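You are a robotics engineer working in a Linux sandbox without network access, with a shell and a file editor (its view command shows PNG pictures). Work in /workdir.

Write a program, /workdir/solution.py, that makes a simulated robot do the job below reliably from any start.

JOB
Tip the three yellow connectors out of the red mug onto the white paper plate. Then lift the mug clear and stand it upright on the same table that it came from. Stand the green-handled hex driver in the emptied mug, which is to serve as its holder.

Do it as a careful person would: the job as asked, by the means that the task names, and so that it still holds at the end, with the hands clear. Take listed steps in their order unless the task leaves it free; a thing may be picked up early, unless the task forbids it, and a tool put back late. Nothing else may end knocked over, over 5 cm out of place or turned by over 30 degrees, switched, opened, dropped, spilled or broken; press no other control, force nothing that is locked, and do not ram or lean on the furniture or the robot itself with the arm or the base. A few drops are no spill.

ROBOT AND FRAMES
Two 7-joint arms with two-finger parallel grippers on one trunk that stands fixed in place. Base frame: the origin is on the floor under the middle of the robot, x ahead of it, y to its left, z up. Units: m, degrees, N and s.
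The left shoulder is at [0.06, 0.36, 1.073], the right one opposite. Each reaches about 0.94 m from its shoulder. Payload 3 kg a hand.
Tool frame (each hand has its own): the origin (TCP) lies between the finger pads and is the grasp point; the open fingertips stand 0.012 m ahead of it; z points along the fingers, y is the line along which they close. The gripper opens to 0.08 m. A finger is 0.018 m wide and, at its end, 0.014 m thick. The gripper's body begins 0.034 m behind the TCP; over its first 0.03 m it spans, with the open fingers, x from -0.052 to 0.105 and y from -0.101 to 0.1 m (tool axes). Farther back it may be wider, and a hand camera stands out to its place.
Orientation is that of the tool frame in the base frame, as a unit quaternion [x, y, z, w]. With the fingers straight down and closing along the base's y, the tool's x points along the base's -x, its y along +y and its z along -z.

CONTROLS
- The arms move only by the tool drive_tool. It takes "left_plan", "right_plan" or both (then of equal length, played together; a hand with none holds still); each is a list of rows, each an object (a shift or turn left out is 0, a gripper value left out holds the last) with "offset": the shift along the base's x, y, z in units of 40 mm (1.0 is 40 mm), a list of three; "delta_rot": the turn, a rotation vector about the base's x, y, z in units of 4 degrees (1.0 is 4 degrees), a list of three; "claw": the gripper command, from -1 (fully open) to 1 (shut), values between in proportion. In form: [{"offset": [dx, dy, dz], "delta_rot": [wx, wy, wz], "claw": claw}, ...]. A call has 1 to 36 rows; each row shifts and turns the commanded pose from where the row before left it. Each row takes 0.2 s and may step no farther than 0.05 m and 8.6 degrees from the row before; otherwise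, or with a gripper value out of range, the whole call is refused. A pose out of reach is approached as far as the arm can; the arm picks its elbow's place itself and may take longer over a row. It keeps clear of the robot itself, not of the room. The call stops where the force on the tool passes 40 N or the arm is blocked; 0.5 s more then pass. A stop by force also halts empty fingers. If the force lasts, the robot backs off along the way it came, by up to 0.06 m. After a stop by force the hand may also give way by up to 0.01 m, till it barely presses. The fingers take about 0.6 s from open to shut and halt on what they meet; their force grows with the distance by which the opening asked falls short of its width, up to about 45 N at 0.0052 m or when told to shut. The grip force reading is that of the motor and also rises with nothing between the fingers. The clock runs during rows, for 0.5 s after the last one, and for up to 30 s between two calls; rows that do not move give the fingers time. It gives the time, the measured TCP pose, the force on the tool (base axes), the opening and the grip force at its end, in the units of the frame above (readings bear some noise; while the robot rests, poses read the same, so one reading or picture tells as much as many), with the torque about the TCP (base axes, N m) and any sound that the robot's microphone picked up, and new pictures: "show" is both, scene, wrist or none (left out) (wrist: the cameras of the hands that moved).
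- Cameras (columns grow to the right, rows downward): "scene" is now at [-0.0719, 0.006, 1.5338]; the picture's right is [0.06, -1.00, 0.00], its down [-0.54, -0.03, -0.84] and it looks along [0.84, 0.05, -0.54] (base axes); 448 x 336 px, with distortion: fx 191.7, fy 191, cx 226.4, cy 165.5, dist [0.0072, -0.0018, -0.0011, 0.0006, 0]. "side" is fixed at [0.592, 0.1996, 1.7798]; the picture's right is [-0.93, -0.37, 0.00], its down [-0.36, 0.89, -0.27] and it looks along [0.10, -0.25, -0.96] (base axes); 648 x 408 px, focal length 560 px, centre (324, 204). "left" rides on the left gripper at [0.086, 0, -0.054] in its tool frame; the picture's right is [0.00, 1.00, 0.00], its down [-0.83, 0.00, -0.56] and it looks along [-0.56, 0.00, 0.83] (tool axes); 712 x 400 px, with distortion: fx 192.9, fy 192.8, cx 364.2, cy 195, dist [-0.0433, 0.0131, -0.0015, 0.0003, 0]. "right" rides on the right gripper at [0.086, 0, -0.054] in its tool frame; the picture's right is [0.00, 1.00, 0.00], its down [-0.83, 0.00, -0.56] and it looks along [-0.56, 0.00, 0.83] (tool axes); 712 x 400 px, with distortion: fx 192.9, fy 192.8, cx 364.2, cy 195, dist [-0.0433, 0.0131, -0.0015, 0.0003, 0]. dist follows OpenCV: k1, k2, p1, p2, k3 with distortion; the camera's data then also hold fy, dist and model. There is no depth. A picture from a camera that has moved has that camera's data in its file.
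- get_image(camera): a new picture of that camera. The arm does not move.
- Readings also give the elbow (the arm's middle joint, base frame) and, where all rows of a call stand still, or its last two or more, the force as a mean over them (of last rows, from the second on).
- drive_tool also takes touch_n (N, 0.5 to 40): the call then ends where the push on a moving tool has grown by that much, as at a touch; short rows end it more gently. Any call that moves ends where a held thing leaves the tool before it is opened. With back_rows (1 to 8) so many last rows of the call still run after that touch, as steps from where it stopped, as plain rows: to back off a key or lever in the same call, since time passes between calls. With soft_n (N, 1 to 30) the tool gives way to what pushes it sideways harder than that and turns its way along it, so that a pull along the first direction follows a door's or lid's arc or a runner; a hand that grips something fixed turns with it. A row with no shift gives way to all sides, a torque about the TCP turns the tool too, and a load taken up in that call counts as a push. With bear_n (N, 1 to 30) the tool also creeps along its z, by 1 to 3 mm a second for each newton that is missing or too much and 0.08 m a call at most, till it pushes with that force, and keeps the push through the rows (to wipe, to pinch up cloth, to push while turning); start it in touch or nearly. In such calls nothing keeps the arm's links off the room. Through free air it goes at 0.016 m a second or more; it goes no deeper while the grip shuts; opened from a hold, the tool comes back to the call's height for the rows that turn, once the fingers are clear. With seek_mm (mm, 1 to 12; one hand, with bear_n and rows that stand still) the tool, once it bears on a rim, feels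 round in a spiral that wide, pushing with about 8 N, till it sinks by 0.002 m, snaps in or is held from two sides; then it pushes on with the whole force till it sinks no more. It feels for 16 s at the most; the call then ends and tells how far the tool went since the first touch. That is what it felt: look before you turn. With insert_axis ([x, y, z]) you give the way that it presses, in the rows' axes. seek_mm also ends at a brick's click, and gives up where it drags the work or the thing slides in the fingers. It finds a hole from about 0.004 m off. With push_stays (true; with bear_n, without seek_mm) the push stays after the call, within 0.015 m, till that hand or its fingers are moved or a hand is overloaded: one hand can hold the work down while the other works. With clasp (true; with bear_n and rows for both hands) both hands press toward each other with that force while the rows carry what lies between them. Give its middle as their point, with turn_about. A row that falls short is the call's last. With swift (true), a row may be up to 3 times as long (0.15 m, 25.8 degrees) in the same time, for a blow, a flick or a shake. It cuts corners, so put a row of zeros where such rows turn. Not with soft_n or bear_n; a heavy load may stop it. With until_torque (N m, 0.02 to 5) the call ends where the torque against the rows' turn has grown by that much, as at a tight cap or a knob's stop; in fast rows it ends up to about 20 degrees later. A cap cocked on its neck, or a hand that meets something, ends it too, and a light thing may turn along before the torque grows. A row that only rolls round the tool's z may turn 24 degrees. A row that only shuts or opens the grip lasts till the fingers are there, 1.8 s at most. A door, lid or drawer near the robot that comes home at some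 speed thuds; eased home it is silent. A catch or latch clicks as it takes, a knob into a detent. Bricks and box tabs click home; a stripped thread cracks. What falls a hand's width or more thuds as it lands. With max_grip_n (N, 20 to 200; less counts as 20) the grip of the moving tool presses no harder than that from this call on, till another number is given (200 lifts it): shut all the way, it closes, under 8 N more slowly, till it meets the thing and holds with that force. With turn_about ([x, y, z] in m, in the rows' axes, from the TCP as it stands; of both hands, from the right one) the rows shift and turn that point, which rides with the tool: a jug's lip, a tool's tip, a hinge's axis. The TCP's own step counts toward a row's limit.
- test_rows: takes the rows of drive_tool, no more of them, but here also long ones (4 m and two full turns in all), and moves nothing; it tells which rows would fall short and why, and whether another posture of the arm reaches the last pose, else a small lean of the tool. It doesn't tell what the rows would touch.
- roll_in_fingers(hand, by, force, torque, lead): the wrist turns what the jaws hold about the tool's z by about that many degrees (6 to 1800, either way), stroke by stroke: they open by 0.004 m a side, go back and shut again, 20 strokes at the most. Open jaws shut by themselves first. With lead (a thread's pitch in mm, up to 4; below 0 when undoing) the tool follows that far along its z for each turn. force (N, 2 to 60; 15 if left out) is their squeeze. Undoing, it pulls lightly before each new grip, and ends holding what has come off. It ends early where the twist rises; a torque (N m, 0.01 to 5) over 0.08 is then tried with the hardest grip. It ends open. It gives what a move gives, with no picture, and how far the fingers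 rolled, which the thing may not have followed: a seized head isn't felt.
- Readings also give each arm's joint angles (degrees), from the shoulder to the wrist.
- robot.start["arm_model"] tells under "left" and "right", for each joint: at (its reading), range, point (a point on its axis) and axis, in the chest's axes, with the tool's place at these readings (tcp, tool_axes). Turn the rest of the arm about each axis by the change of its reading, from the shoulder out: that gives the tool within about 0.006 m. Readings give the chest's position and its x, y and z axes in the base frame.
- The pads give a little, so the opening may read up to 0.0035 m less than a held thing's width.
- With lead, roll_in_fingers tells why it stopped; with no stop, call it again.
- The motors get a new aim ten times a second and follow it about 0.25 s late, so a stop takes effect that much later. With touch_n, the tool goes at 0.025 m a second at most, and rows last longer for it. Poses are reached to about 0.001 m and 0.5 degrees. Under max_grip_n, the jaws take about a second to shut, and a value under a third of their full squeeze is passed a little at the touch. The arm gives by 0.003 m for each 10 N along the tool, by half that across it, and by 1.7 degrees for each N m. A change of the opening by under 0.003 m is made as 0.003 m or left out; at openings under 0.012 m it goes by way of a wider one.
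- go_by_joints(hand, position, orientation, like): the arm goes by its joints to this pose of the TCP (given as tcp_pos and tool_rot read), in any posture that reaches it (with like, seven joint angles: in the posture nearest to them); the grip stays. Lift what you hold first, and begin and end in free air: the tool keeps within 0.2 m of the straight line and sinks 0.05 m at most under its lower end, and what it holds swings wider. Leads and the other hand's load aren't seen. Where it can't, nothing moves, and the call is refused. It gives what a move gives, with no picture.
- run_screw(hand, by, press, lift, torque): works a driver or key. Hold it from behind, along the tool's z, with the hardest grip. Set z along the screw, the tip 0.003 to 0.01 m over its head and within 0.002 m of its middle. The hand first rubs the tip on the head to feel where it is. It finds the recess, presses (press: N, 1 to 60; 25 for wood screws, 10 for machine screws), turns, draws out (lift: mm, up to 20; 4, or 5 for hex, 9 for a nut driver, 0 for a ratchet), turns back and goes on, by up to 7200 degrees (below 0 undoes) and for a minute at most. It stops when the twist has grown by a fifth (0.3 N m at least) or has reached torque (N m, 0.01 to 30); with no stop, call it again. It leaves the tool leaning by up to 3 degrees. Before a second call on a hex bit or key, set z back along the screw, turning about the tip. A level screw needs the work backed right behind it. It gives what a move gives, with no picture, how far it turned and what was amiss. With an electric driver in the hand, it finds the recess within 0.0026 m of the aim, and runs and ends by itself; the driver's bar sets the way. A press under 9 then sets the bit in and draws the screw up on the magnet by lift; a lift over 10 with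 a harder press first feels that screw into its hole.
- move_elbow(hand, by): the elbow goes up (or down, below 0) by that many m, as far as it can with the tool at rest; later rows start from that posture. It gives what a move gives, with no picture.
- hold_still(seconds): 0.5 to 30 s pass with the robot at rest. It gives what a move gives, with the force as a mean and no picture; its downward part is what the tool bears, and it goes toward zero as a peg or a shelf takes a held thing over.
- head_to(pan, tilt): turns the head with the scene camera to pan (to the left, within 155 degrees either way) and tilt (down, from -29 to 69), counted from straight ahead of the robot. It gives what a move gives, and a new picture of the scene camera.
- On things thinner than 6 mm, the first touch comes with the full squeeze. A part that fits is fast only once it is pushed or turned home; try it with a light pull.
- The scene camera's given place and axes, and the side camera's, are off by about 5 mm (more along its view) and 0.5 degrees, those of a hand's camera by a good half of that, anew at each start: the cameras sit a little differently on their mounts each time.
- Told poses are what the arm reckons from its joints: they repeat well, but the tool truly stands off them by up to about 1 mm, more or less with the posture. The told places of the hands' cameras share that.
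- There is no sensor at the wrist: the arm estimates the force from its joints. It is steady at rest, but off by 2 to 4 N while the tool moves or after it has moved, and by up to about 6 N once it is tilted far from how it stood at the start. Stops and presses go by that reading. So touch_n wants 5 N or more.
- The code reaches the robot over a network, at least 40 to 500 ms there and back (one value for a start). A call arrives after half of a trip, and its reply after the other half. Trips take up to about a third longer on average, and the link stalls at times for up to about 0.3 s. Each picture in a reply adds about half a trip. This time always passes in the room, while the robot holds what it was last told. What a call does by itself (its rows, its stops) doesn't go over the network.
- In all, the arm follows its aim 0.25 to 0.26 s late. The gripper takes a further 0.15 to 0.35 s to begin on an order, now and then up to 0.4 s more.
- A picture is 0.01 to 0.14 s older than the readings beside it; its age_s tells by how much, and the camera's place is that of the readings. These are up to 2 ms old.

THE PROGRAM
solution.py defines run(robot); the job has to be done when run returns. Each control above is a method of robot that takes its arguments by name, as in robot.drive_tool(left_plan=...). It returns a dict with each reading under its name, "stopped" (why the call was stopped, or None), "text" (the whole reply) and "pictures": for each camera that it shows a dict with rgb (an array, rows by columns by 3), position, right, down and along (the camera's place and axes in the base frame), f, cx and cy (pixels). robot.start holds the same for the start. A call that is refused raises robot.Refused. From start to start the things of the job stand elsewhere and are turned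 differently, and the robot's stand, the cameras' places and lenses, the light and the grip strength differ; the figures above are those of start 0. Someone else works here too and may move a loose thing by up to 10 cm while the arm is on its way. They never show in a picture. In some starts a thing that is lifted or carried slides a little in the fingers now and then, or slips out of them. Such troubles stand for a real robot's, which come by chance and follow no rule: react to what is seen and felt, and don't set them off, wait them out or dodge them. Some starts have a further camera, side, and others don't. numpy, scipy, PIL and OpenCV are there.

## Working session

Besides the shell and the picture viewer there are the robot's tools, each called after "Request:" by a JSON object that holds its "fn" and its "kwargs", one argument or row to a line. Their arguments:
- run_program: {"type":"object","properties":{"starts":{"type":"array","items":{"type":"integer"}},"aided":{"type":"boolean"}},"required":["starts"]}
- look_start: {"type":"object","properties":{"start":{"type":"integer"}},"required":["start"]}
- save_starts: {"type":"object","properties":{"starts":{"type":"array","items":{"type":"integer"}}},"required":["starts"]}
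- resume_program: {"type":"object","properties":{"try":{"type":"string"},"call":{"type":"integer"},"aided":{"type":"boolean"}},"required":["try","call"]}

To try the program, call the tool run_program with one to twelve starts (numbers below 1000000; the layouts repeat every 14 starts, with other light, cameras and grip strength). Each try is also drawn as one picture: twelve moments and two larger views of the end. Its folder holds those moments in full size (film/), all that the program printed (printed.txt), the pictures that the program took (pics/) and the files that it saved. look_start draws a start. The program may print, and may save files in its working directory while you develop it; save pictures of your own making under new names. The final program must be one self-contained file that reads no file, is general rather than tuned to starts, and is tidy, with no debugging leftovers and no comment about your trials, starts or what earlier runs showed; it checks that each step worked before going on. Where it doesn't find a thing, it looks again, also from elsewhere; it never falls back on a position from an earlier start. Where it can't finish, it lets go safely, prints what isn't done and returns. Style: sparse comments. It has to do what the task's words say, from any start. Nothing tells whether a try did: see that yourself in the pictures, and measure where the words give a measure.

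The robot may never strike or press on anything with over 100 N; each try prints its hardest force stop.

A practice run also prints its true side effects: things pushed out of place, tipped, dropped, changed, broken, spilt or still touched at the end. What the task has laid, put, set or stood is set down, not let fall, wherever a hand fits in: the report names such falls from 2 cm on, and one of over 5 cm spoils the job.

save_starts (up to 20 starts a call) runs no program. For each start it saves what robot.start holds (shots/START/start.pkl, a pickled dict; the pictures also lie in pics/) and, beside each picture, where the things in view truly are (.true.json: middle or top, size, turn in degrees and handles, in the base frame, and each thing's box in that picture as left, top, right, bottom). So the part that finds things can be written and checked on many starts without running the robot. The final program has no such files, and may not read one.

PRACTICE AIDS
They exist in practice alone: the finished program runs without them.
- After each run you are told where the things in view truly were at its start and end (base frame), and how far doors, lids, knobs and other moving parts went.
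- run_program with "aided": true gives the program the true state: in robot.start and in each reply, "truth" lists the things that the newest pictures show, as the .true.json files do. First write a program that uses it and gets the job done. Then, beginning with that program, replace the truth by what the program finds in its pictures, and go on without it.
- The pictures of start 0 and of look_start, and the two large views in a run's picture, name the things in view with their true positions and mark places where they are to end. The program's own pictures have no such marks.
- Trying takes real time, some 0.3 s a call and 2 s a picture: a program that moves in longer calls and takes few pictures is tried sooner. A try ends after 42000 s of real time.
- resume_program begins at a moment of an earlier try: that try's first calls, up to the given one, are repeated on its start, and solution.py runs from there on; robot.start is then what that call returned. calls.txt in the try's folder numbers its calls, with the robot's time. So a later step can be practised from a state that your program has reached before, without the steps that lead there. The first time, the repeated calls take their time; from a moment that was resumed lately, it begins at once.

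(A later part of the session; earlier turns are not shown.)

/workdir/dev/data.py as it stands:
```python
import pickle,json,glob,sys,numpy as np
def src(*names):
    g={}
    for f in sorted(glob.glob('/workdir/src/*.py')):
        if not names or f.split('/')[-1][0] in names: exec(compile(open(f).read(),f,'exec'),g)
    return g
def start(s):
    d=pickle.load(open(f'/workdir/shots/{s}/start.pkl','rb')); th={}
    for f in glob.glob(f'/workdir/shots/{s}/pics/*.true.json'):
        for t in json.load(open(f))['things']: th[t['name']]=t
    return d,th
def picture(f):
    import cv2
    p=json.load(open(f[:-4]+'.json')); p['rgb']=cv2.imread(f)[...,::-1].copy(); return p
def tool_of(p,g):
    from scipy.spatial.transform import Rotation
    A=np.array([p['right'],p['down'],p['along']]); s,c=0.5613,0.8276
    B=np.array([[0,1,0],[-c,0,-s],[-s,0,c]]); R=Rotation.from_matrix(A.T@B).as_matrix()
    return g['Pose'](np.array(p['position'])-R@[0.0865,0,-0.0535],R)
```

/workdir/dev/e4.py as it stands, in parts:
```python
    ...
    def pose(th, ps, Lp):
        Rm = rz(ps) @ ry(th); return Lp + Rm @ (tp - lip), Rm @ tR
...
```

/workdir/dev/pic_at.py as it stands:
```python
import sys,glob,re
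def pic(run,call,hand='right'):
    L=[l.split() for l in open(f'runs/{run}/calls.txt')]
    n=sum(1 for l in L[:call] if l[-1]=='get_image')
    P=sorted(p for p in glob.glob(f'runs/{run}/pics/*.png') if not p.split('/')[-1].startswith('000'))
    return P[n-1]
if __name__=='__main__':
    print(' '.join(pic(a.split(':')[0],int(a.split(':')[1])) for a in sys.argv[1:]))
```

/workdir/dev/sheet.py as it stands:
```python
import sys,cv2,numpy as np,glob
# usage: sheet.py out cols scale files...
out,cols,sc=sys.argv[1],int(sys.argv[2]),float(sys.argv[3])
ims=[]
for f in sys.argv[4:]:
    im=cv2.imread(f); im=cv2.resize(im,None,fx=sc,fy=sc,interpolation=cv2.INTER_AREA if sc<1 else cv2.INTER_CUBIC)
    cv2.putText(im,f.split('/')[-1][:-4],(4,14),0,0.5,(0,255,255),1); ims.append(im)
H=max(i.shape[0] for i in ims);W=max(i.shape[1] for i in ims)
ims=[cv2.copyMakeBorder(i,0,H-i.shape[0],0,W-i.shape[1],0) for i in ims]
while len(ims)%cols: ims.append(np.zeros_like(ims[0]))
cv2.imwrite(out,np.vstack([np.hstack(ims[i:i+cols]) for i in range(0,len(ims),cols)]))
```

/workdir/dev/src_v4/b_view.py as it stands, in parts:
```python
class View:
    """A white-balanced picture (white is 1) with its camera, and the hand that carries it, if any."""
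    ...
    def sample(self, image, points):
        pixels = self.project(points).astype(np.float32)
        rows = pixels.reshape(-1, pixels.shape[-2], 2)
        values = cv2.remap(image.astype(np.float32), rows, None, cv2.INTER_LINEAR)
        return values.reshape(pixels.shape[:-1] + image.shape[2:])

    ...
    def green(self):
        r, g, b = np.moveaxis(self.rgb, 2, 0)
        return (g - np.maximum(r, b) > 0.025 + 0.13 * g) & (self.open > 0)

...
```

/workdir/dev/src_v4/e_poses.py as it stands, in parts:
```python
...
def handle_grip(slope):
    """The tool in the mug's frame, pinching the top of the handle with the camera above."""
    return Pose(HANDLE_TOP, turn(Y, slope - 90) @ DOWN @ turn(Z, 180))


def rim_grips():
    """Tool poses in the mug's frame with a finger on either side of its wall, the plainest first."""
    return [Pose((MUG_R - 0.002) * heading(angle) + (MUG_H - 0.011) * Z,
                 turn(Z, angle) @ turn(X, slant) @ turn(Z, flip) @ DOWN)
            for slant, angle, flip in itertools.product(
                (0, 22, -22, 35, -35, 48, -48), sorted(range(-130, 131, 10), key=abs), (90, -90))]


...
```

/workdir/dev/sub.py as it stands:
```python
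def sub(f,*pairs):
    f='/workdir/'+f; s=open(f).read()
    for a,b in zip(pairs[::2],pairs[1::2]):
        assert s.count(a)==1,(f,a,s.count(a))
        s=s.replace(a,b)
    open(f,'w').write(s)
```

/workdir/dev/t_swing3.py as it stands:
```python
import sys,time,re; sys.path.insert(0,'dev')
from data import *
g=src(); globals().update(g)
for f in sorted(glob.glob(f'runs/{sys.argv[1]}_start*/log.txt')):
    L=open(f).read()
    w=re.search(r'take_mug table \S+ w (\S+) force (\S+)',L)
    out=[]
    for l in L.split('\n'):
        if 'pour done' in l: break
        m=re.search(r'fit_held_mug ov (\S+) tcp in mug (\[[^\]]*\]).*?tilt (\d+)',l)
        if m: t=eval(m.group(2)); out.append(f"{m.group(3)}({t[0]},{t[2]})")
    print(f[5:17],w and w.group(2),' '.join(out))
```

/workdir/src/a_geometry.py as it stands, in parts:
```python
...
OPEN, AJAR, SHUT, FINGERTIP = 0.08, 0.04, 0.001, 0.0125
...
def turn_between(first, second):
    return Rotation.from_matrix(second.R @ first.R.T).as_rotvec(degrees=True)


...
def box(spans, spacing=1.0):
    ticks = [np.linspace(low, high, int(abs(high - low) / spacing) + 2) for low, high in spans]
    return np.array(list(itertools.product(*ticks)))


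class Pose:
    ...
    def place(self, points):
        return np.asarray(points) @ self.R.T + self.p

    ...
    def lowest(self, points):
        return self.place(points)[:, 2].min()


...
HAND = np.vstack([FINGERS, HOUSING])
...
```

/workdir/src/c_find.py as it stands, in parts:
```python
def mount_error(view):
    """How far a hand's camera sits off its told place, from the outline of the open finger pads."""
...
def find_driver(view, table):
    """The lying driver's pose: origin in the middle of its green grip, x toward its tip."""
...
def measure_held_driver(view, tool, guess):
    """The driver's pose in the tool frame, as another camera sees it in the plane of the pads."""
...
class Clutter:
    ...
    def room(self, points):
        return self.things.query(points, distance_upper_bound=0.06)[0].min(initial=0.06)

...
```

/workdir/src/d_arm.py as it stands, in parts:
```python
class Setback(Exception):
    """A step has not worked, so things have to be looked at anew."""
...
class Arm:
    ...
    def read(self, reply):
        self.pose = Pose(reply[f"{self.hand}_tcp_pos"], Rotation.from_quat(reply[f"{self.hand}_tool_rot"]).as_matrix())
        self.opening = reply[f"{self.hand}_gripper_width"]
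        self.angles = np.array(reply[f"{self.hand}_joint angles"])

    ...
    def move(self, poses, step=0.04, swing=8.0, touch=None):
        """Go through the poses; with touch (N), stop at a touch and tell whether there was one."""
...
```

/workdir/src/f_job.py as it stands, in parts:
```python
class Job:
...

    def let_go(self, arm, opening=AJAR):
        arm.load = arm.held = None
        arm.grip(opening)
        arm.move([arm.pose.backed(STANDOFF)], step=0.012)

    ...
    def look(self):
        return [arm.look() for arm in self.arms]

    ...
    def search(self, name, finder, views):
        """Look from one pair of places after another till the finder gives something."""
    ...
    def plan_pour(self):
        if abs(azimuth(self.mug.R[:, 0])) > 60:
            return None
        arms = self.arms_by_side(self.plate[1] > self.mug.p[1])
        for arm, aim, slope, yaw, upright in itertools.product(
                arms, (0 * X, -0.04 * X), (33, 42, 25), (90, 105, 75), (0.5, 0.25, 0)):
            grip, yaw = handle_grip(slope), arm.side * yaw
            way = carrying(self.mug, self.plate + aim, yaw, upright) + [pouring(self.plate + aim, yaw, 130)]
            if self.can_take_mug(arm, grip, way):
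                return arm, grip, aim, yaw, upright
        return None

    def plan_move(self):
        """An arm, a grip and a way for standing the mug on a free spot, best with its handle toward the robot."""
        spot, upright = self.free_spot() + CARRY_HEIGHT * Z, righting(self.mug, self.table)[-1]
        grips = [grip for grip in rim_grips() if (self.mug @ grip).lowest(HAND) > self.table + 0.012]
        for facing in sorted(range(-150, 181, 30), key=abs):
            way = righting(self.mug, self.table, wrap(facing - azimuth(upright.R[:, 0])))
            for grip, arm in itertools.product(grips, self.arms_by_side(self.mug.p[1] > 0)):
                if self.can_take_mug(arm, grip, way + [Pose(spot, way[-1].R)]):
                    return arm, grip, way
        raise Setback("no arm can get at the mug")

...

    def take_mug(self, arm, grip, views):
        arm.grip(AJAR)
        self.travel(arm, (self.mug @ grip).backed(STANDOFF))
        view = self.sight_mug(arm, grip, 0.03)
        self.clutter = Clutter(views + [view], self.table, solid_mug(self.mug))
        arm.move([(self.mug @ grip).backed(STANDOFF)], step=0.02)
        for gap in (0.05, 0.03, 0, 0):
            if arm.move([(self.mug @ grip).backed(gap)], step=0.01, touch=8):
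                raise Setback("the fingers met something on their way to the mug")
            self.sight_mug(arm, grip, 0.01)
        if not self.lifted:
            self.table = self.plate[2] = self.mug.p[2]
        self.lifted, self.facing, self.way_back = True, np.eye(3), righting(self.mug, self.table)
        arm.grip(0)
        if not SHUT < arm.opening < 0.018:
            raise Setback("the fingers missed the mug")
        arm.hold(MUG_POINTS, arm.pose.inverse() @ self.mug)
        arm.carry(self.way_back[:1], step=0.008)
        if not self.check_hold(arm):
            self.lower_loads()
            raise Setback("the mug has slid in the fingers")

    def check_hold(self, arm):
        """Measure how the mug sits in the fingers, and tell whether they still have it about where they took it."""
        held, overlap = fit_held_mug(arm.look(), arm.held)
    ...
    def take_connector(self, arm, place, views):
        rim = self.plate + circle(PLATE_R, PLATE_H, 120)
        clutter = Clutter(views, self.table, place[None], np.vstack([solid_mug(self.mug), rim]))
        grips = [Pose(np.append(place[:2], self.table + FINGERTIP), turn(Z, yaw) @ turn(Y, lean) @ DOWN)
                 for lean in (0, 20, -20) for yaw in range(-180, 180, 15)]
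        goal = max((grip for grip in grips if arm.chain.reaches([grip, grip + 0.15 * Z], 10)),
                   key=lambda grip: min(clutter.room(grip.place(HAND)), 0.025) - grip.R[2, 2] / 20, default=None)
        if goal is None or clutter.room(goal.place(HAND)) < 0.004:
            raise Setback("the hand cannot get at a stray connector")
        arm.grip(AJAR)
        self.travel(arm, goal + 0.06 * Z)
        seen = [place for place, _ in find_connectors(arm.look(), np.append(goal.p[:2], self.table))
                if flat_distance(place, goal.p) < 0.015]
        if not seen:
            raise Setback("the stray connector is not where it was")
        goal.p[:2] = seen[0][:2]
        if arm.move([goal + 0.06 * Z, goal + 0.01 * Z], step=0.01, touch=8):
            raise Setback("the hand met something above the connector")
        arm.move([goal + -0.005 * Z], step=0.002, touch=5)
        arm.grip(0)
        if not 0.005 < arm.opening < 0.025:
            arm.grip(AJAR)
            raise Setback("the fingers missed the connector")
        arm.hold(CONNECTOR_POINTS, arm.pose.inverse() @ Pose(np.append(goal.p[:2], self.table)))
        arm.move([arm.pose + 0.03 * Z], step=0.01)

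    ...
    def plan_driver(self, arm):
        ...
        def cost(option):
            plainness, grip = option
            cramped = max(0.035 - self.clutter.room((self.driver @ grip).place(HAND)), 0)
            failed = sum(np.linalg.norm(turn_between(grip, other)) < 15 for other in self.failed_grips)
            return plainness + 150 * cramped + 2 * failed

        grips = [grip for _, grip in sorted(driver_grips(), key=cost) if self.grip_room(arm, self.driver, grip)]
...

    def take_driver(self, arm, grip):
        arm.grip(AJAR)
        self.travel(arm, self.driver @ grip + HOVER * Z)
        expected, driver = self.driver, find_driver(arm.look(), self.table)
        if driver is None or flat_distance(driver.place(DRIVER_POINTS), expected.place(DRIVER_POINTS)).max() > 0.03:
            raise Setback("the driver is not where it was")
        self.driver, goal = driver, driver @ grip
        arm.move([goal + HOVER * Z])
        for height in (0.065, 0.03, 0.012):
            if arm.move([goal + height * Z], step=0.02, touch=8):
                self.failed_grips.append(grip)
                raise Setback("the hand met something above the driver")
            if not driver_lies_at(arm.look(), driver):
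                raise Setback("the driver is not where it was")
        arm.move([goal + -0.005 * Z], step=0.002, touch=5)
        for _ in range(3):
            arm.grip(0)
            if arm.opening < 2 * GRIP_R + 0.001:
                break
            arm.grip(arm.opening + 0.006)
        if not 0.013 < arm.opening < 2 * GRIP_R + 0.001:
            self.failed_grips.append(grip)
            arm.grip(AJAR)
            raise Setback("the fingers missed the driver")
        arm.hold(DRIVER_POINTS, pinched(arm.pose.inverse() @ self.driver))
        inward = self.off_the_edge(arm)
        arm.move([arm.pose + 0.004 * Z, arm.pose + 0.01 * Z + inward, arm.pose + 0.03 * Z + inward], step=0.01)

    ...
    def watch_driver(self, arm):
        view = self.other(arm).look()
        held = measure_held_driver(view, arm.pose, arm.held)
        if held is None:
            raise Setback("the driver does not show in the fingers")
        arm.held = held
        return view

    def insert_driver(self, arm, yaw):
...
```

Request:
{"fn": "run_program", "kwargs": {
  "starts": [156,157,158,159,160,161,162,163,164,165,166,167]
}}

```text
start 156: the program ran to its end; ended at 157 s after 93 calls; force stops 0; side effects: none; picture: runs/039_start156/film.png
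truly, at the start (base frame, m): mug middle [0.642, 0.02, 0.787], turned 180.0 degrees; paper plate middle [0.676, -0.209, 0.749], turned 0.0 degrees; power connector middle [0.646, 0.012, 0.751], turned 0.0 degrees; power connector middle [0.674, 0.012, 0.751], turned 0.0 degrees; second window-side table top top [0.925, 0.363, 0.74], turned -88.0 degrees; hex driver middle [0.818, 0.191, 0.748], turned 125.0 degrees
truly, at the end (base frame, m): mug middle [0.638, 0.023, 0.787], turned 179.0 degrees; paper plate middle [0.676, -0.209, 0.749], turned 0.0 degrees; power connector middle [0.698, -0.214, 0.749], turned 94.0 degrees; power connector middle [0.682, -0.204, 0.749], turned 58.0 degrees; power connector middle [0.662, -0.212, 0.749], turned 65.0 degrees; second window-side table top top [0.925, 0.363, 0.74], turned -88.0 degrees; hex driver middle [0.655, 0.007, 0.82], turned 93.0 degrees; tool pouch middle [0.887, -0.027, 0.791], turned 90.0 degrees

start 157: the program ran to its end; ended at 143 s after 92 calls; force stops 0; side effects: none; picture: runs/039_start157/film.png
truly, at the start (base frame, m): mug middle [0.642, 0.07, 0.787], turned 180.0 degrees; paper plate middle [0.664, -0.185, 0.749], turned 85.0 degrees; power connector middle [0.646, 0.062, 0.751], turned 0.0 degrees; power connector middle [0.674, 0.062, 0.751], turned 0.0 degrees; power connector middle [0.66, 0.085, 0.751], turned 0.0 degrees; second window-side table top top [0.925, 0.413, 0.74], turned -88.0 degrees; hex driver middle [0.813, 0.389, 0.748], turned 129.0 degrees
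truly, at the end (base frame, m): mug middle [0.643, 0.071, 0.787], turned -179.0 degrees; paper plate middle [0.664, -0.185, 0.749], turned 85.0 degrees; power connector middle [0.634, -0.208, 0.749], turned 153.0 degrees; power connector middle [0.659, -0.191, 0.753], turned -39.0 degrees; power connector middle [0.664, -0.162, 0.749], turned -89.0 degrees; second window-side table top top [0.925, 0.413, 0.74], turned -88.0 degrees; hex driver middle [0.661, 0.056, 0.82], turned 88.0 degrees; tool pouch middle [0.887, 0.023, 0.791], turned 90.0 degrees

start 158: the program ran to its end; ended at 139 s after 92 calls; force stops 0; side effects: none; picture: runs/039_start158/film.png
truly, at the start (base frame, m): mug middle [0.642, 0.02, 0.787], turned 180.0 degrees; paper plate middle [0.669, -0.264, 0.749], turned 69.0 degrees; power connector middle [0.646, 0.012, 0.751], turned 0.0 degrees; power connector middle [0.674, 0.012, 0.751], turned 0.0 degrees; power connector middle [0.66, 0.035, 0.751], turned 0.0 degrees; second window-side table top top [0.925, 0.363, 0.74], turned -88.0 degrees; hex driver middle [0.659, 0.316, 0.748], turned -4.0 degrees
truly, at the end (base frame, m): mug middle [0.641, 0.02, 0.787], turned 180.0 degrees; paper plate middle [0.669, -0.264, 0.749], turned 69.0 degrees; power connector middle [0.646, -0.246, 0.753], turned -166.0 degrees; power connector middle [0.673, -0.262, 0.753], turned 64.0 degrees; power connector middle [0.673, -0.288, 0.749], turned -11.0 degrees; second window-side table top top [0.925, 0.363, 0.74], turned -88.0 degrees; hex driver middle [0.659, 0.004, 0.82], turned 90.0 degrees; tool pouch middle [0.887, -0.027, 0.791], turned 90.0 degrees

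start 159: the program ran to its end; ended at 149 s after 92 calls; force stops 0; side effects: none; picture: runs/039_start159/film.png
truly, at the start (base frame, m): mug middle [0.642, -0.03, 0.787], turned 180.0 degrees; paper plate middle [0.669, -0.229, 0.749], turned 95.0 degrees; power connector middle [0.646, -0.038, 0.751], turned 0.0 degrees; power connector middle [0.674, -0.038, 0.751], turned 0.0 degrees; second window-side table top top [0.925, 0.313, 0.74], turned -88.0 degrees; hex driver middle [0.621, 0.374, 0.748], turned -4.0 degrees; slim can middle [0.782, 0.466, 0.807], turned 55.0 degrees
truly, at the end (base frame, m): mug middle [0.642, -0.031, 0.787], turned -178.0 degrees; paper plate middle [0.669, -0.229, 0.749], turned 95.0 degrees; power connector middle [0.66, -0.256, 0.749], turned 77.0 degrees; power connector middle [0.665, -0.234, 0.749], turned 45.0 degrees; power connector middle [0.638, -0.21, 0.749], turned 67.0 degrees; second window-side table top top [0.925, 0.313, 0.74], turned -88.0 degrees; hex driver middle [0.662, -0.045, 0.82], turned 87.0 degrees; tool pouch middle [0.887, -0.077, 0.791], turned 90.0 degrees

start 160: the program ran to its end; ended at 135 s after 92 calls; force stops 0; side effects: none; picture: runs/039_start160/film.png
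truly, at the start (base frame, m): mug middle [0.642, 0.02, 0.787], turned 180.0 degrees; paper plate middle [0.685, -0.198, 0.749], turned 99.0 degrees; power connector middle [0.646, 0.012, 0.751], turned 0.0 degrees; power connector middle [0.674, 0.012, 0.751], turned 0.0 degrees; second window-side table top top [0.925, 0.363, 0.74], turned -88.0 degrees; hex driver middle [0.608, 0.324, 0.748], turned -62.0 degrees; slim can middle [0.782, 0.516, 0.807], turned 55.0 degrees; tool pouch middle [0.887, -0.027, 0.791], turned 90.0 degrees
truly, at the end (base frame, m): mug middle [0.64, 0.022, 0.787], turned 179.0 degrees; paper plate middle [0.685, -0.198, 0.749], turned 99.0 degrees; power connector middle [0.654, -0.212, 0.749], turned 93.0 degrees; power connector middle [0.689, -0.194, 0.753], turned 70.0 degrees; power connector middle [0.702, -0.217, 0.749], turned -48.0 degrees; second window-side table top top [0.925, 0.363, 0.74], turned -88.0 degrees; hex driver middle [0.657, 0.007, 0.82], turned 91.0 degrees; tool pouch middle [0.887, -0.027, 0.791], turned 90.0 degrees

start 161: the program ran to its end; ended at 134 s after 92 calls; force stops 0; side effects: none; picture: runs/039_start161/film.png
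truly, at the start (base frame, m): mug middle [0.642, 0.02, 0.787], turned 180.0 degrees; paper plate middle [0.68, -0.243, 0.749], turned -83.0 degrees; power connector middle [0.646, 0.012, 0.751], turned 0.0 degrees; power connector middle [0.674, 0.012, 0.751], turned 0.0 degrees; power connector middle [0.66, 0.035, 0.751], turned 0.0 degrees; second window-side table top top [0.925, 0.363, 0.74], turned -88.0 degrees; hex driver middle [0.754, 0.215, 0.748], turned -124.0 degrees; slim can middle [0.782, 0.516, 0.807], turned 55.0 degrees
truly, at the end (base frame, m): mug middle [0.641, 0.021, 0.787], turned -178.0 degrees; paper plate middle [0.68, -0.243, 0.749], turned -83.0 degrees; power connector middle [0.667, -0.251, 0.749], turned 85.0 degrees; power connector middle [0.699, -0.255, 0.753], turned -47.0 degrees; power connector middle [0.668, -0.236, 0.753], turned 14.0 degrees; second window-side table top top [0.925, 0.363, 0.74], turned -88.0 degrees; hex driver middle [0.66, 0.006, 0.82], turned 88.0 degrees; tool pouch middle [0.887, -0.027, 0.791], turned 90.0 degrees

start 162: the program ran to its end; ended at 415 s after 295 calls; force stops 0; side effects: none; picture: runs/039_start162/film.png
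truly, at the start (base frame, m): mug middle [0.642, 0.02, 0.787], turned 180.0 degrees; paper plate middle [0.674, -0.313, 0.749], turned 176.0 degrees; power connector middle [0.646, 0.012, 0.751], turned 0.0 degrees; power connector middle [0.674, 0.012, 0.751], turned 0.0 degrees; power connector middle [0.66, 0.035, 0.751], turned 0.0 degrees; second window-side table top top [0.925, 0.363, 0.74], turned -88.0 degrees; hex driver middle [0.751, 0.114, 0.748], turned -91.0 degrees
truly, at the end (base frame, m): mug middle [0.632, 0.009, 0.787], turned -179.0 degrees; paper plate middle [0.674, -0.313, 0.749], turned 176.0 degrees; power connector middle [0.67, -0.372, 0.753], turned -137.0 degrees; power connector middle [0.66, -0.311, 0.749], turned 106.0 degrees; power connector middle [0.632, -0.294, 0.753], turned 1.0 degrees; second window-side table top top [0.925, 0.363, 0.74], turned -88.0 degrees; hex driver middle [0.822, 0.079, 0.748], turned -91.0 degrees; slim can middle [0.782, 0.516, 0.807], turned 55.0 degrees
Setback: the driver is not where it was
Setback: the driver is not where it was
Setback: the driver is not where it was
Setback: the driver is not where it was
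Setback: the driver is not where it was
Setback: the driver is not where it was
Setback: the driver is not where it was
Setback: the driver is not where it was
Setback: the driver is not where it was
Setback: the driver is not where it was
Not done: standing the driver in the mug.

start 163: the program ran to its end; ended at 136 s after 92 calls; force stops 0; side effects: none; picture: runs/039_start163/film.png
truly, at the start (base frame, m): mug middle [0.642, 0.07, 0.787], turned 180.0 degrees; paper plate middle [0.662, -0.206, 0.749], turned 4.0 degrees; power connector middle [0.646, 0.062, 0.751], turned 0.0 degrees; power connector middle [0.674, 0.062, 0.751], turned 0.0 degrees; second window-side table top top [0.925, 0.413, 0.74], turned -88.0 degrees; hex driver middle [0.79, 0.397, 0.748], turned 42.0 degrees
truly, at the end (base frame, m): mug middle [0.642, 0.068, 0.787], turned 179.0 degrees; paper plate middle [0.662, -0.206, 0.749], turned 4.0 degrees; power connector middle [0.657, -0.225, 0.749], turned -127.0 degrees; power connector middle [0.685, -0.212, 0.749], turned 57.0 degrees; power connector middle [0.646, -0.182, 0.749], turned 77.0 degrees; second window-side table top top [0.925, 0.413, 0.74], turned -88.0 degrees; hex driver middle [0.66, 0.053, 0.82], turned 90.0 degrees; tool pouch middle [0.887, 0.023, 0.791], turned 90.0 degrees

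start 164: the program ran to its end; ended at 150 s after 92 calls; force stops 0; side effects: none; picture: runs/039_start164/film.png
truly, at the start (base frame, m): mug middle [0.692, 0.07, 0.787], turned 180.0 degrees; paper plate middle [0.748, -0.133, 0.749], turned 3.0 degrees; power connector middle [0.696, 0.062, 0.751], turned 0.0 degrees; power connector middle [0.724, 0.062, 0.751], turned 0.0 degrees; power connector middle [0.71, 0.085, 0.751], turned 0.0 degrees; second window-side table top top [0.975, 0.413, 0.74], turned -88.0 degrees; hex driver middle [0.84, 0.206, 0.748], turned 13.0 degrees
truly, at the end (base frame, m): mug middle [0.693, 0.062, 0.787], turned 180.0 degrees; paper plate middle [0.748, -0.133, 0.749], turned 3.0 degrees; power connector middle [0.729, -0.162, 0.749], turned 146.0 degrees; power connector middle [0.748, -0.109, 0.749], turned 98.0 degrees; power connector middle [0.75, -0.151, 0.753], turned 130.0 degrees; second window-side table top top [0.975, 0.413, 0.74], turned -88.0 degrees; hex driver middle [0.711, 0.046, 0.82], turned 90.0 degrees; tool pouch middle [0.937, 0.023, 0.791], turned 90.0 degrees

start 165: the program ran to its end; ended at 160 s after 92 calls; force stops 0; side effects: none; picture: runs/039_start165/film.png
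truly, at the start (base frame, m): mug middle [0.642, 0.02, 0.787], turned 180.0 degrees; paper plate middle [0.727, -0.301, 0.749], turned -72.0 degrees; power connector middle [0.646, 0.012, 0.751], turned 0.0 degrees; power connector middle [0.674, 0.012, 0.751], turned 0.0 degrees; power connector middle [0.66, 0.035, 0.751], turned 0.0 degrees; second window-side table top top [0.925, 0.363, 0.74], turned -88.0 degrees; hex driver middle [0.831, 0.28, 0.748], turned -100.0 degrees
truly, at the end (base frame, m): mug middle [0.64, 0.02, 0.787], turned 180.0 degrees; paper plate middle [0.727, -0.301, 0.749], turned -72.0 degrees; power connector middle [0.752, -0.308, 0.749], turned 87.0 degrees; power connector middle [0.716, -0.305, 0.753], turned 103.0 degrees; power connector middle [0.73, -0.363, 0.749], turned -165.0 degrees; second window-side table top top [0.925, 0.363, 0.74], turned -88.0 degrees; hex driver middle [0.658, 0.005, 0.82], turned 89.0 degrees; tool pouch middle [0.887, -0.027, 0.791], turned 90.0 degrees

start 166: the program ran to its end; ended at 172 s after 114 calls; force stops 0; side effects: none; picture: runs/039_start166/film.png
truly, at the start (base frame, m): mug middle [0.642, -0.03, 0.787], turned 180.0 degrees; paper plate middle [0.7, -0.296, 0.749], turned -90.0 degrees; power connector middle [0.646, -0.038, 0.751], turned 0.0 degrees; power connector middle [0.674, -0.038, 0.751], turned 0.0 degrees; power connector middle [0.66, -0.015, 0.751], turned 0.0 degrees; second window-side table top top [0.925, 0.313, 0.74], turned -88.0 degrees; hex driver middle [0.837, 0.125, 0.748], turned 43.0 degrees; slim can middle [0.782, 0.466, 0.807], turned 55.0 degrees
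truly, at the end (base frame, m): mug middle [0.645, -0.025, 0.787], turned -177.0 degrees; paper plate middle [0.7, -0.296, 0.749], turned -90.0 degrees; power connector middle [0.703, -0.301, 0.749], turned -103.0 degrees; power connector middle [0.71, -0.277, 0.753], turned -40.0 degrees; power connector middle [0.68, -0.293, 0.749], turned -123.0 degrees; second window-side table top top [0.925, 0.313, 0.74], turned -88.0 degrees; hex driver middle [0.664, -0.039, 0.82], turned 91.0 degrees; tool pouch middle [0.887, -0.077, 0.791], turned 90.0 degrees
Setback: the driver is not where it was

start 167: the program ran to its end; ended at 159 s after 112 calls; force stops 0; side effects: none; picture: runs/039_start167/film.png
truly, at the start (base frame, m): mug middle [0.642, 0.02, 0.787], turned 180.0 degrees; paper plate middle [0.678, -0.297, 0.749], turned 165.0 degrees; power connector middle [0.646, 0.012, 0.751], turned 0.0 degrees; power connector middle [0.674, 0.012, 0.751], turned 0.0 degrees; power connector middle [0.66, 0.035, 0.751], turned 0.0 degrees; second window-side table top top [0.925, 0.363, 0.74], turned -88.0 degrees; hex driver middle [0.742, 0.219, 0.748], turned 40.0 degrees
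truly, at the end (base frame, m): mug middle [0.643, 0.02, 0.787], turned -179.0 degrees; paper plate middle [0.678, -0.297, 0.749], turned 165.0 degrees; power connector middle [0.669, -0.318, 0.749], turned 94.0 degrees; power connector middle [0.699, -0.316, 0.749], turned 68.0 degrees; power connector middle [0.669, -0.282, 0.749], turned 5.0 degrees; second window-side table top top [0.925, 0.363, 0.74], turned -88.0 degrees; hex driver middle [0.661, 0.005, 0.82], turned 90.0 degrees; tool pouch middle [0.887, -0.027, 0.791], turned 90.0 degrees
Setback: the driver is not where it was
```

```bash
cd /workdir; grep -n -E "spot_driver|plan_driver|lies_at|SETBACK" runs/039_start162/log.txt | sed -n 3,50p | cut -c1-170
```

```text
38:73s c51 spot_driver [750, 147, 747] yaw -91 tilt -0 
47:81s c58 spot_driver [750, 147, 747] yaw -92 tilt -0 
48:91s c64 spot_driver [750, 145, 747] yaw -91 tilt -0 
49:91s c65 plan_driver p [-12, 0, 4] z [ 0.  0. -1.] x [-1.  0.  0.] yaw -90 room 0.060 spare 43 (1.3)
50:102s c72 driver_lies_at True 
51:105s c74 driver_lies_at False 
52:105s c74 take_driver SETBACK the driver is not where it was
53:105s c74 stand_driver SETBACK the driver is not where it was
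58:115s c81 spot_driver [821, 110, 747] yaw -92 tilt -0 
59:123s c86 spot_driver [822, 110, 747] yaw -92 tilt -0 
60:123s c87 plan_driver p [-28, 0, 6] z [ 0.34  0.   -0.94] x [-0.94  0.   -0.34] yaw -90 room 0.031 spare 20 
61:134s c94 driver_lies_at True 
62:136s c96 driver_lies_at True 
63:138s c98 driver_lies_at False 
64:138s c98 take_driver SETBACK the driver is not where it was
65:138s c98 stand_driver SETBACK the driver is not where it was
70:149s c105 spot_driver [820, 111, 747] yaw -92 tilt -0 
71:156s c110 spot_driver [823, 111, 747] yaw -91 tilt -0 
72:156s c111 plan_driver p [-28, 0, 6] z [ 0.34  0.   -0.94] x [-0.94  0.   -0.34] yaw -90 room 0.032 spare 20 
73:168s c118 driver_lies_at True 
74:170s c120 driver_lies_at True 
75:171s c122 driver_lies_at False 
76:171s c122 take_driver SETBACK the driver is not where it was
77:171s c122 stand_driver SETBACK the driver is not where it was
82:182s c129 spot_driver [820, 111, 747] yaw -93 tilt -0 
83:190s c134 spot_driver [823, 111, 747] yaw -91 tilt -0 
84:190s c135 plan_driver p [-28, 0, 6] z [ 0.34  0.   -0.94] x [-0.94  0.   -0.34] yaw -90 room 0.032 spare 20 
85:201s c142 driver_lies_at True 
86:203s c144 driver_lies_at True 
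87:205s c146 driver_lies_at False 
88:205s c146 take_driver SETBACK the driver is not where it was
89:205s c146 stand_driver SETBACK the driver is not where it was
94:215s c153 spot_driver [821, 110, 747] yaw -92 tilt -0 
95:223s c158 spot_driver [823, 110, 747] yaw -92 tilt -0 
96:223s c159 plan_driver p [-28, 0, 6] z [ 0.34  0.   -0.94] x [-0.94  0.   -0.34] yaw -90 room 0.031 spare 19 
97:234s c166 driver_lies_at True 
98:236s c168 driver_lies_at True 
99:238s c170 driver_lies_at False 
100:238s c170 take_driver SETBACK the driver is not where it was
101:238s c170 stand_driver SETBACK the driver is not where it was
106:248s c177 spot_driver [821, 111, 747] yaw -92 tilt -0 
107:256s c182 spot_driver [822, 110, 747] yaw -92 tilt -0 
108:256s c183 plan_driver p [-28, 0, 6] z [ 0.34  0.   -0.94] x [-0.94  0.   -0.34] yaw -90 room 0.031 spare 20 
109:267s c190 driver_lies_at True 
110:269s c192 driver_lies_at True 
111:271s c194 driver_lies_at False 
112:271s c194 take_driver SETBACK the driver is not where it was
113:271s c194 stand_driver SETBACK the driver is not where it was
```

```bash
cd /workdir; python3 dev/sheet.py view/h.png 2 1.0 $(python3 dev/pic_at.py 039_start162:94 039_start162:96 039_start162:98 039_start162:74)
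```

```text
(no output)
```

View /workdir/view/h.png

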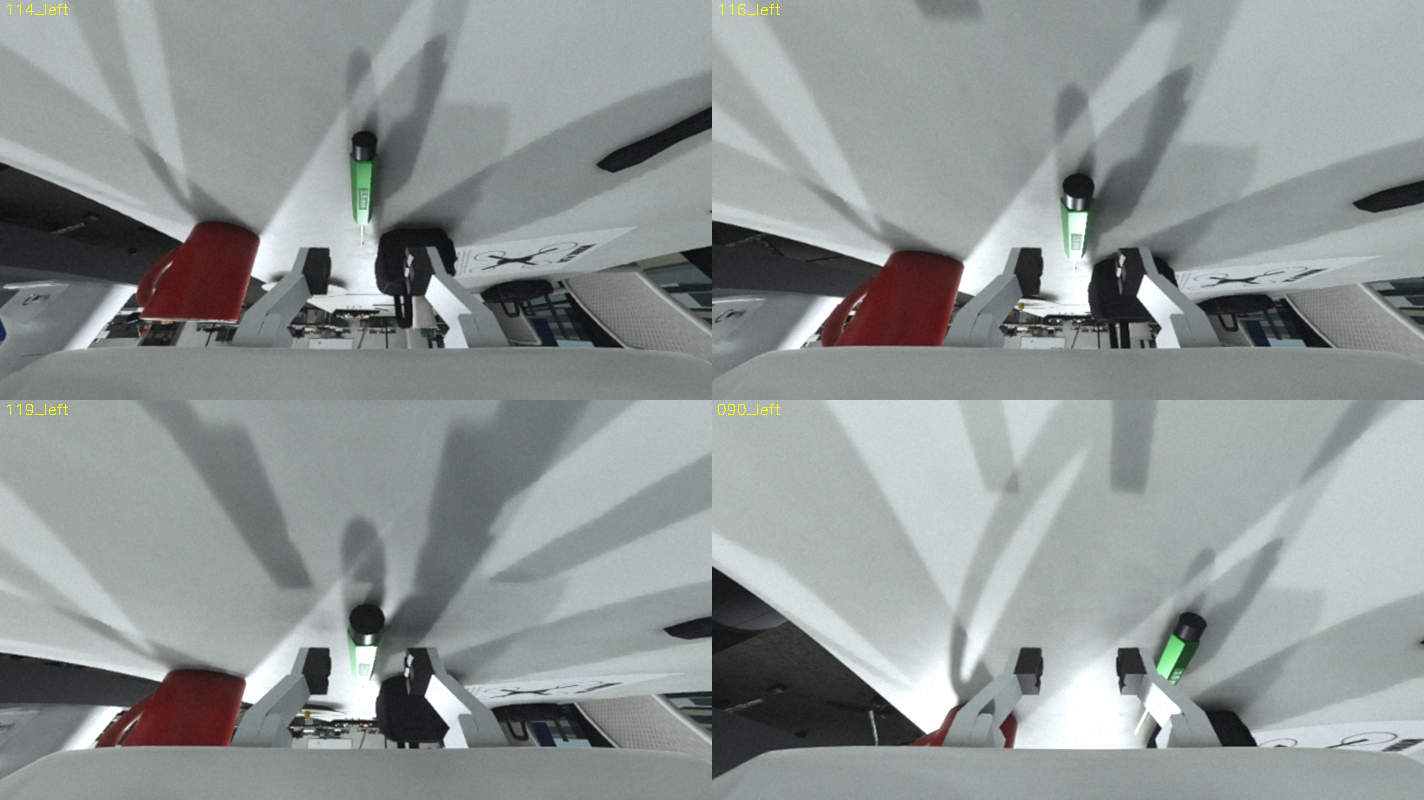

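```bash
cd /workdir; for r in 011 012 013 015 021 025 039; do for f in runs/${r}_start*/printed.txt; do grep -h Setback $f | cut -c1-70 | sort | uniq -c | sed "s|^|$(echo $f | cut -d/ -f2) |"; done; done | awk '{k=""; for(i=4;i<=NF;i++)k=k" "$i; n[k]+=$2; w[k]=w[k]" "substr($1,1,3)"_"substr($1,10)"x"$2} END{for(k in n) print n[k], k, "|", w[k]}' | sort -rn | cut -c1-330; for r in 025 039; do grep -h -E "measure_held_driver None|spot_driver None" runs/${r}_start*/log.txt | cut -d' ' -f3- | sort | uniq -c; done; python3 dev/t_swing3.py 039 | cut -c1-200
```

```text
29  the driver is not where it was |  013_122x7 015_130x1 015_132x1 015_134x1 021_132x1 021_135x1 025_146x1 025_148x1 025_150x2 025_155x1 039_162x10 039_166x1 039_167x1
22  the left arm fell short: |  012_108x21 012_112x1
19  it slipped out of the fingers |  012_114x1 013_123x1 015_124x1 015_132x1 015_135x1 021_132x1 021_135x1 021_137x1 021_138x1 021_144x1 021_145x1 025_137x1 025_149x4 025_151x1 025_153x2
9  the right arm fell short: |  012_108x2 012_112x7
8  not all connectors show on the plate |  015_132x4 015_135x4
7  no arm can get at the mug |  021_145x7
6  no arm can get at the mug's handle |  012_108x6
4  the fingers missed the driver |  011_105x1 011_107x1 012_114x1 012_115x1
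2  the hand met something above the driver |  012_109x1 025_150x1
1  the mug is not empty yet |  012_113x1
1  the mug has slid in the fingers |  025_154x1
1  the fingers missed the mug |  025_152x1
1  no arm can tip the mug over the plate |  025_155x1
1  a connector stays in the mug |  021_145x1
     10 spot_driver None 
      9 spot_driver None 
039_start156 32.5 2(-64,73) 0(-65,73) 46(-67,73) 96(-65,71) 102(-65,70) 111(-65,71) 116(-65,71)
039_start157 28.8 2(-64,71) 1(-63,72) 47(-64,71) 94(-64,71) 102(-64,71) 111(-64,71) 120(-64,70)
039_start158 29.8 2(-64,73) 1(-65,72) 46(-67,72) 95(-65,70) 102(-65,70) 111(-65,70) 119(-65,71)
039_start159 39.2 2(-64,72) 1(-64,72) 46(-64,72) 96(-64,70) 102(-64,71) 111(-64,70) 120(-64,70)
039_start160 24.0 1(-64,72) 0(-64,73) 47(-64,72) 95(-64,70) 102(-64,71) 111(-63,71) 120(-64,71)
039_start161 33.1 2(-63,71) 1(-64,73) 47(-64,73) 95(-64,71) 102(-64,71) 111(-64,70) 120(-64,71)
039_start162 40.7 1(-64,71) 3(-64,71) 46(-65,72) 95(-65,71) 102(-65,70) 111(-64,70) 120(-64,70)
039_start163 44.3 2(-63,73) 1(-64,73) 47(-64,72) 95(-64,71) 102(-64,71) 111(-64,71) 120(-64,71)
039_start164 44.3 2(-64,72) 1(-64,72) 46(-65,73) 95(-65,72) 102(-64,71) 111(-64,72) 120(-65,72)
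039_start165 40.4 2(-64,73) 1(-64,72) 46(-65,72) 95(-65,70) 102(-64,70) 111(-64,70) 119(-64,70)
039_start166 38.1 1(-64,72) 1(-64,72) 46(-66,71) 95(-64,71) 102(-64,70) 111(-64,70) 120(-65,70)
039_start167 43.1 2(-63,72) 1(-64,72) 46(-65,72) 95(-64,70) 102(-64,70) 111(-64,70) 120(-64,70)
```

```bash
cd /workdir; cat > dev/t_lies.py <<'E'
import sys,re,os; sys.path.insert(0,'dev')
from data import *
from pic_at import pic
from multiprocessing import Pool
g=src(); globals().update(g); cv2.setNumThreads(1)
def metric(view,driver,z):
    sec=driver.place(np.linspace(-0.035,0.035,24)[:,None,None]*X+np.linspace(-0.011,0.011,23)[:,None]*Y+z*Z)
    shown=(view.sample(view.open,sec)>0.99).mean(1)>0.5
    return (view.sample(view.green(),sec)>0.5).any(1)[shown].sum()/max(shown.sum(),1)
def old(view,driver):
    spine = driver.place(box([(-0.035, 0.035), (-0.008, 0.008), (0, 0)], 0.002))
    shown = view.sample(view.open, spine) > 0.99
    return view.sample(view.green(), spine)[shown].sum()/max(shown.sum(),1)
def one(f):
    run=f.split('/')[1]; out=[]; last=-9; M={}
    for l in open(f):
        m=re.match(r'\d+s c(\d+) driver_lies_at (\w+)',l)
        if not m: continue
        c=int(m.group(1))
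        def view(c):
            q=pic(run,c); hand=q.split('_')[-1][:-4]
            if hand not in M:
                p=picture(f'runs/{run}/pics/000_{hand}.png'); M[hand]=mount_error(View(p,tool_of(p,g),0.08))
            p=picture(q); return View(p,tool_of(p,g),0.04,M[hand])
        if c-last>2: d=find_driver(view(c-3),0.74)
        last=c
        if d is None: continue
        v=view(c); out.append((run,c,m.group(2),old(v,d),metric(v,d,0),metric(v,d,0.004)))
    return out
if __name__=='__main__':
    with Pool(os.cpu_count()) as P: R=sum(P.map(one,sorted(sum((glob.glob(f'runs/{r}_start*/log.txt') for r in ('013','015','021','025','039')),[]))),[])
    print(len(R))
    for r in R:
        if r[2]=='False' or min(r[4:])<0.7 or r[3]<0.4: print(r[:3],np.round(r[3:],2))
E
python3 dev/t_lies.py
```

```text
270
('013_start122', 70, 'False') [0.65 1.   1.  ]
('013_start122', 94, 'False') [0.66 1.   1.  ]
('013_start122', 118, 'False') [0.66 1.   1.  ]
('013_start122', 142, 'False') [0.68 1.   1.  ]
('013_start122', 166, 'False') [0.66 1.   1.  ]
('013_start122', 190, 'False') [0.63 1.   1.  ]
('013_start122', 214, 'False') [0.66 1.   1.  ]
('015_start130', 66, 'False') [0. 0. 0.]
('015_start132', 101, 'False') [0. 0. 0.]
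('015_start134', 68, 'False') [0. 0. 0.]
('021_start132', 70, 'False') [0. 0. 0.]
('021_start135', 90, 'False') [0. 0. 0.]
('025_start137', 72, 'True') [0.39 0.79 0.62]
('025_start146', 68, 'False') [0. 0. 0.]
('025_start148', 72, 'False') [0. 0. 0.]
('025_start150', 72, 'False') [0. 0. 0.]
('025_start150', 117, 'False') [0.01 0.04 0.12]
('025_start151', 98, 'True') [0.28 1.   0.88]
('025_start155', 71, 'False') [0. 0. 0.]
('039_start162', 74, 'False') [0. 0. 0.]
('039_start162', 96, 'True') [0.27 1.   0.83]
('039_start162', 98, 'False') [0.11 0.5  0.33]
('039_start162', 120, 'True') [0.31 1.   0.88]
('039_start162', 122, 'False') [0.11 0.42 0.21]
('039_start162', 144, 'True') [0.29 0.88 0.83]
('039_start162', 146, 'False') [0.11 0.46 0.25]
('039_start162', 168, 'True') [0.3  1.   0.88]
('039_start162', 170, 'False') [0.11 0.42 0.25]
('039_start162', 192, 'True') [0.3  0.96 0.79]
('039_start162', 194, 'False') [0.11 0.46 0.29]
('039_start162', 216, 'True') [0.32 0.96 0.83]
('039_start162', 218, 'False') [0.12 0.5  0.33]
('039_start162', 240, 'True') [0.27 0.96 0.75]
('039_start162', 242, 'False') [0.1  0.42 0.25]
('039_start162', 264, 'True') [0.26 0.92 0.79]
('039_start162', 266, 'False') [0.1  0.46 0.29]
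('039_start162', 288, 'True') [0.33 1.   0.88]
('039_start162', 290, 'False') [0.09 0.33 0.21]
('039_start165', 74, 'True') [0.39 1.   1.  ]
('039_start166', 72, 'False') [0. 0. 0.]
('039_start167', 70, 'False') [0. 0. 0.]
```

```bash
cd /workdir; python3 - <<'E'
import sys; sys.path.insert(0,'dev')
from sub import sub
sub('src/c_find.py','''    spine = driver.place(box([(-0.035, 0.035), (-0.008, 0.008), (0, 0)], 0.002))
    shown = view.sample(view.open, spine) > 0.99
    return view.sample(view.green(), spine)[shown].sum() >= 0.25 * shown.sum()
''','''    """Glare may whiten a face of the grip, so any green across it counts."""
    lines = np.linspace(-0.035, 0.035, 24)[:, None, None] * X + np.linspace(-0.011, 0.011, 23)[:, None] * Y
    shown = view.sample(view.open, driver.place(lines)).mean(1) > 0.5
    return (view.sample(view.green(), driver.place(lines)) > 0.5).any(1)[shown].sum() >= 0.22 * shown.sum()
''')
sub('src/f_job.py','''            cramped = max(0.035 - self.clutter.room((self.driver @ grip).place(HAND)), 0)
            failed = sum(np.linalg.norm(turn_between(grip, other)) < 15 for other in self.failed_grips)
            return plainness + 150 * cramped + 2 * failed
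''','''            cramped = max(0.035 - self.clutter.room((self.driver @ grip).place(HAND)), 0)
            return plainness + 150 * cramped + 2 * self.failures_at(self.driver @ grip)
''',
'''    def take_driver(self, arm, grip):
        arm.grip(AJAR)
''','''    def take_driver(self, arm, grip):
        self.failed_grips.append(self.driver @ grip)
        arm.grip(AJAR)
''',
'''                self.failed_grips.append(grip)
                raise Setback("the hand met''','''                raise Setback("the hand met''',
'''            self.failed_grips.append(grip)
            arm.grip(AJAR)
            raise Setback("the fingers missed the driver")
''','''            arm.grip(AJAR)
            raise Setback("the fingers missed the driver")
        self.failed_grips.pop()
''',
'''    def let_go(self, arm, opening=AJAR):''','''    def failures_at(self, pose):
        return sum(np.linalg.norm(pose.p - other.p) < 0.02 and np.linalg.norm(turn_between(pose, other)) < 7.5
                   for other in self.failed_grips)

    def let_go(self, arm, opening=AJAR):''',
'''        view = self.other(arm).look()
        held = measure_held_driver(view, arm.pose, arm.held)
        if held is None:
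            raise Setback("the driver does not show in the fingers")
        arm.held = held
        return view
''','''        helper = self.other(arm)
        for _ in range(3):
            held = measure_held_driver(helper.look(), arm.pose, arm.held)
            if held is not None:
                arm.held = held
                return helper.view
            helper.move([helper.pose + 0.04 * Z])
        raise Setback("the driver does not show in the fingers")
''',
'''        for arm, aim, slope, yaw, upright in itertools.product(
                arms, (0 * X, -0.04 * X), (33, 42, 25), (90, 105, 75), (0.5, 0.25, 0)):
            grip, yaw = handle_grip(slope), arm.side * yaw
''','''        grips = sorted(map(handle_grip, (33, 42, 25)), key=lambda grip: self.failures_at(self.mug @ grip) // 2)
        for arm, aim, grip, yaw, upright in itertools.product(
                arms, (0 * X, -0.04 * X), grips, (90, 105, 75), (0.5, 0.25, 0)):
            yaw *= arm.side
''',
'''    def take_mug(self, arm, grip, views):
        arm.grip(AJAR)
''','''    def take_mug(self, arm, grip, views):
        self.failed_grips.append(self.mug @ grip)
        arm.grip(AJAR)
''',
'''            raise Setback("the mug has slid in the fingers")

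    def check_hold''','''            raise Setback("the mug has slid in the fingers")
        self.failed_grips.pop()

    def check_hold''',
'''        grips = [grip for grip in rim_grips() if (self.mug @ grip).lowest(HAND) > self.table + 0.012]
''','''        grips = [grip for grip in rim_grips() if (self.mug @ grip).lowest(HAND) > self.table + 0.012]
        grips.sort(key=lambda grip: self.failures_at(self.mug @ grip))
''')
sub('src/f_job.py','< 7.5\n','< 15\n')
sub('src/f_job.py','''        grips = sorted(map(handle_grip, (33, 42, 25)), key=lambda grip: self.failures_at(self.mug @ grip) // 2)
        for arm, aim, grip, yaw, upright in itertools.product(
                arms, (0 * X, -0.04 * X), grips, (90, 105, 75), (0.5, 0.25, 0)):
            yaw *= arm.side
''','''        slopes = np.roll([33, 42, 25], -(self.failures_at(self.mug @ handle_grip(33)) // 2))
        for arm, aim, slope, yaw, upright in itertools.product(
                arms, (0 * X, -0.04 * X), slopes, (90, 105, 75), (0.5, 0.25, 0)):
            grip, yaw = handle_grip(slope), arm.side * yaw
''')
E
./build.sh probe
python3 - <<'E'
import re,glob,numpy as np,collections
D=collections.defaultdict(list)
for f in glob.glob('/workdir/runs/039_start*/log.txt')+glob.glob('/workdir/runs/025_start*/log.txt')+glob.glob('/workdir/runs/037_start*/log.txt'):
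    L=open(f).read().split('\n'); r=f.split('/')[3]
    for i,l in enumerate(L):
        m=re.search(r'find_plate .* score (\S+)',l)
        if m: D['plate'].append((float(m.group(1)),r,l.split()[1]))
        m=re.search(r'(refit_mug|fit_held_mug|search_mug) ov (\S+)',l)
        if m and not r.startswith('025'): D[m.group(1)].append((float(m.group(2)),r,l.split()[1]))
for k,v in D.items(): v.sort(); print(k,len(v),'median',v[len(v)//2][0],v[:8])
E
```

```text
1409 solution.py
search_mug 18 median 0.85 [(0.81, '039_start159', 'c2'), (0.82, '039_start165', 'c2'), (0.84, '037_start29', 'c2'), (0.84, '039_start156', 'c2'), (0.84, '039_start160', 'c2'), (0.84, '039_start161', 'c2'), (0.85, '037_start5', 'c2'), (0.85, '039_start162', 'c2')]
plate 157 median 0.7 [(0.54, '025_start149', 'c17'), (0.54, '025_start149', 'c2'), (0.54, '025_start153', 'c17'), (0.55, '025_start150', 'c47'), (0.59, '025_start145', 'c47'), (0.59, '025_start155', 'c20'), (0.59, '037_start1', 'c48'), (0.59, '039_start164', 'c49')]
refit_mug 200 median 0.85 [(0.71, '037_start1', 'c14'), (0.75, '037_start5', 'c14'), (0.78, '037_start1', 'c16'), (0.78, '037_start29', 'c16'), (0.79, '037_start2', 'c14'), (0.79, '037_start2', 'c16'), (0.79, '037_start29', 'c14'), (0.79, '037_start29', 'c43')]
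fit_held_mug 216 median 0.82 [(0.72, '037_start2', 'c63'), (0.72, '039_start156', 'c37'), (0.73, '037_start0', 'c65'), (0.73, '037_start2', 'c61'), (0.74, '037_start9', 'c59'), (0.74, '037_start9', 'c61'), (0.74, '039_start156', 'c33'), (0.75, '037_start29', 'c66')]
```

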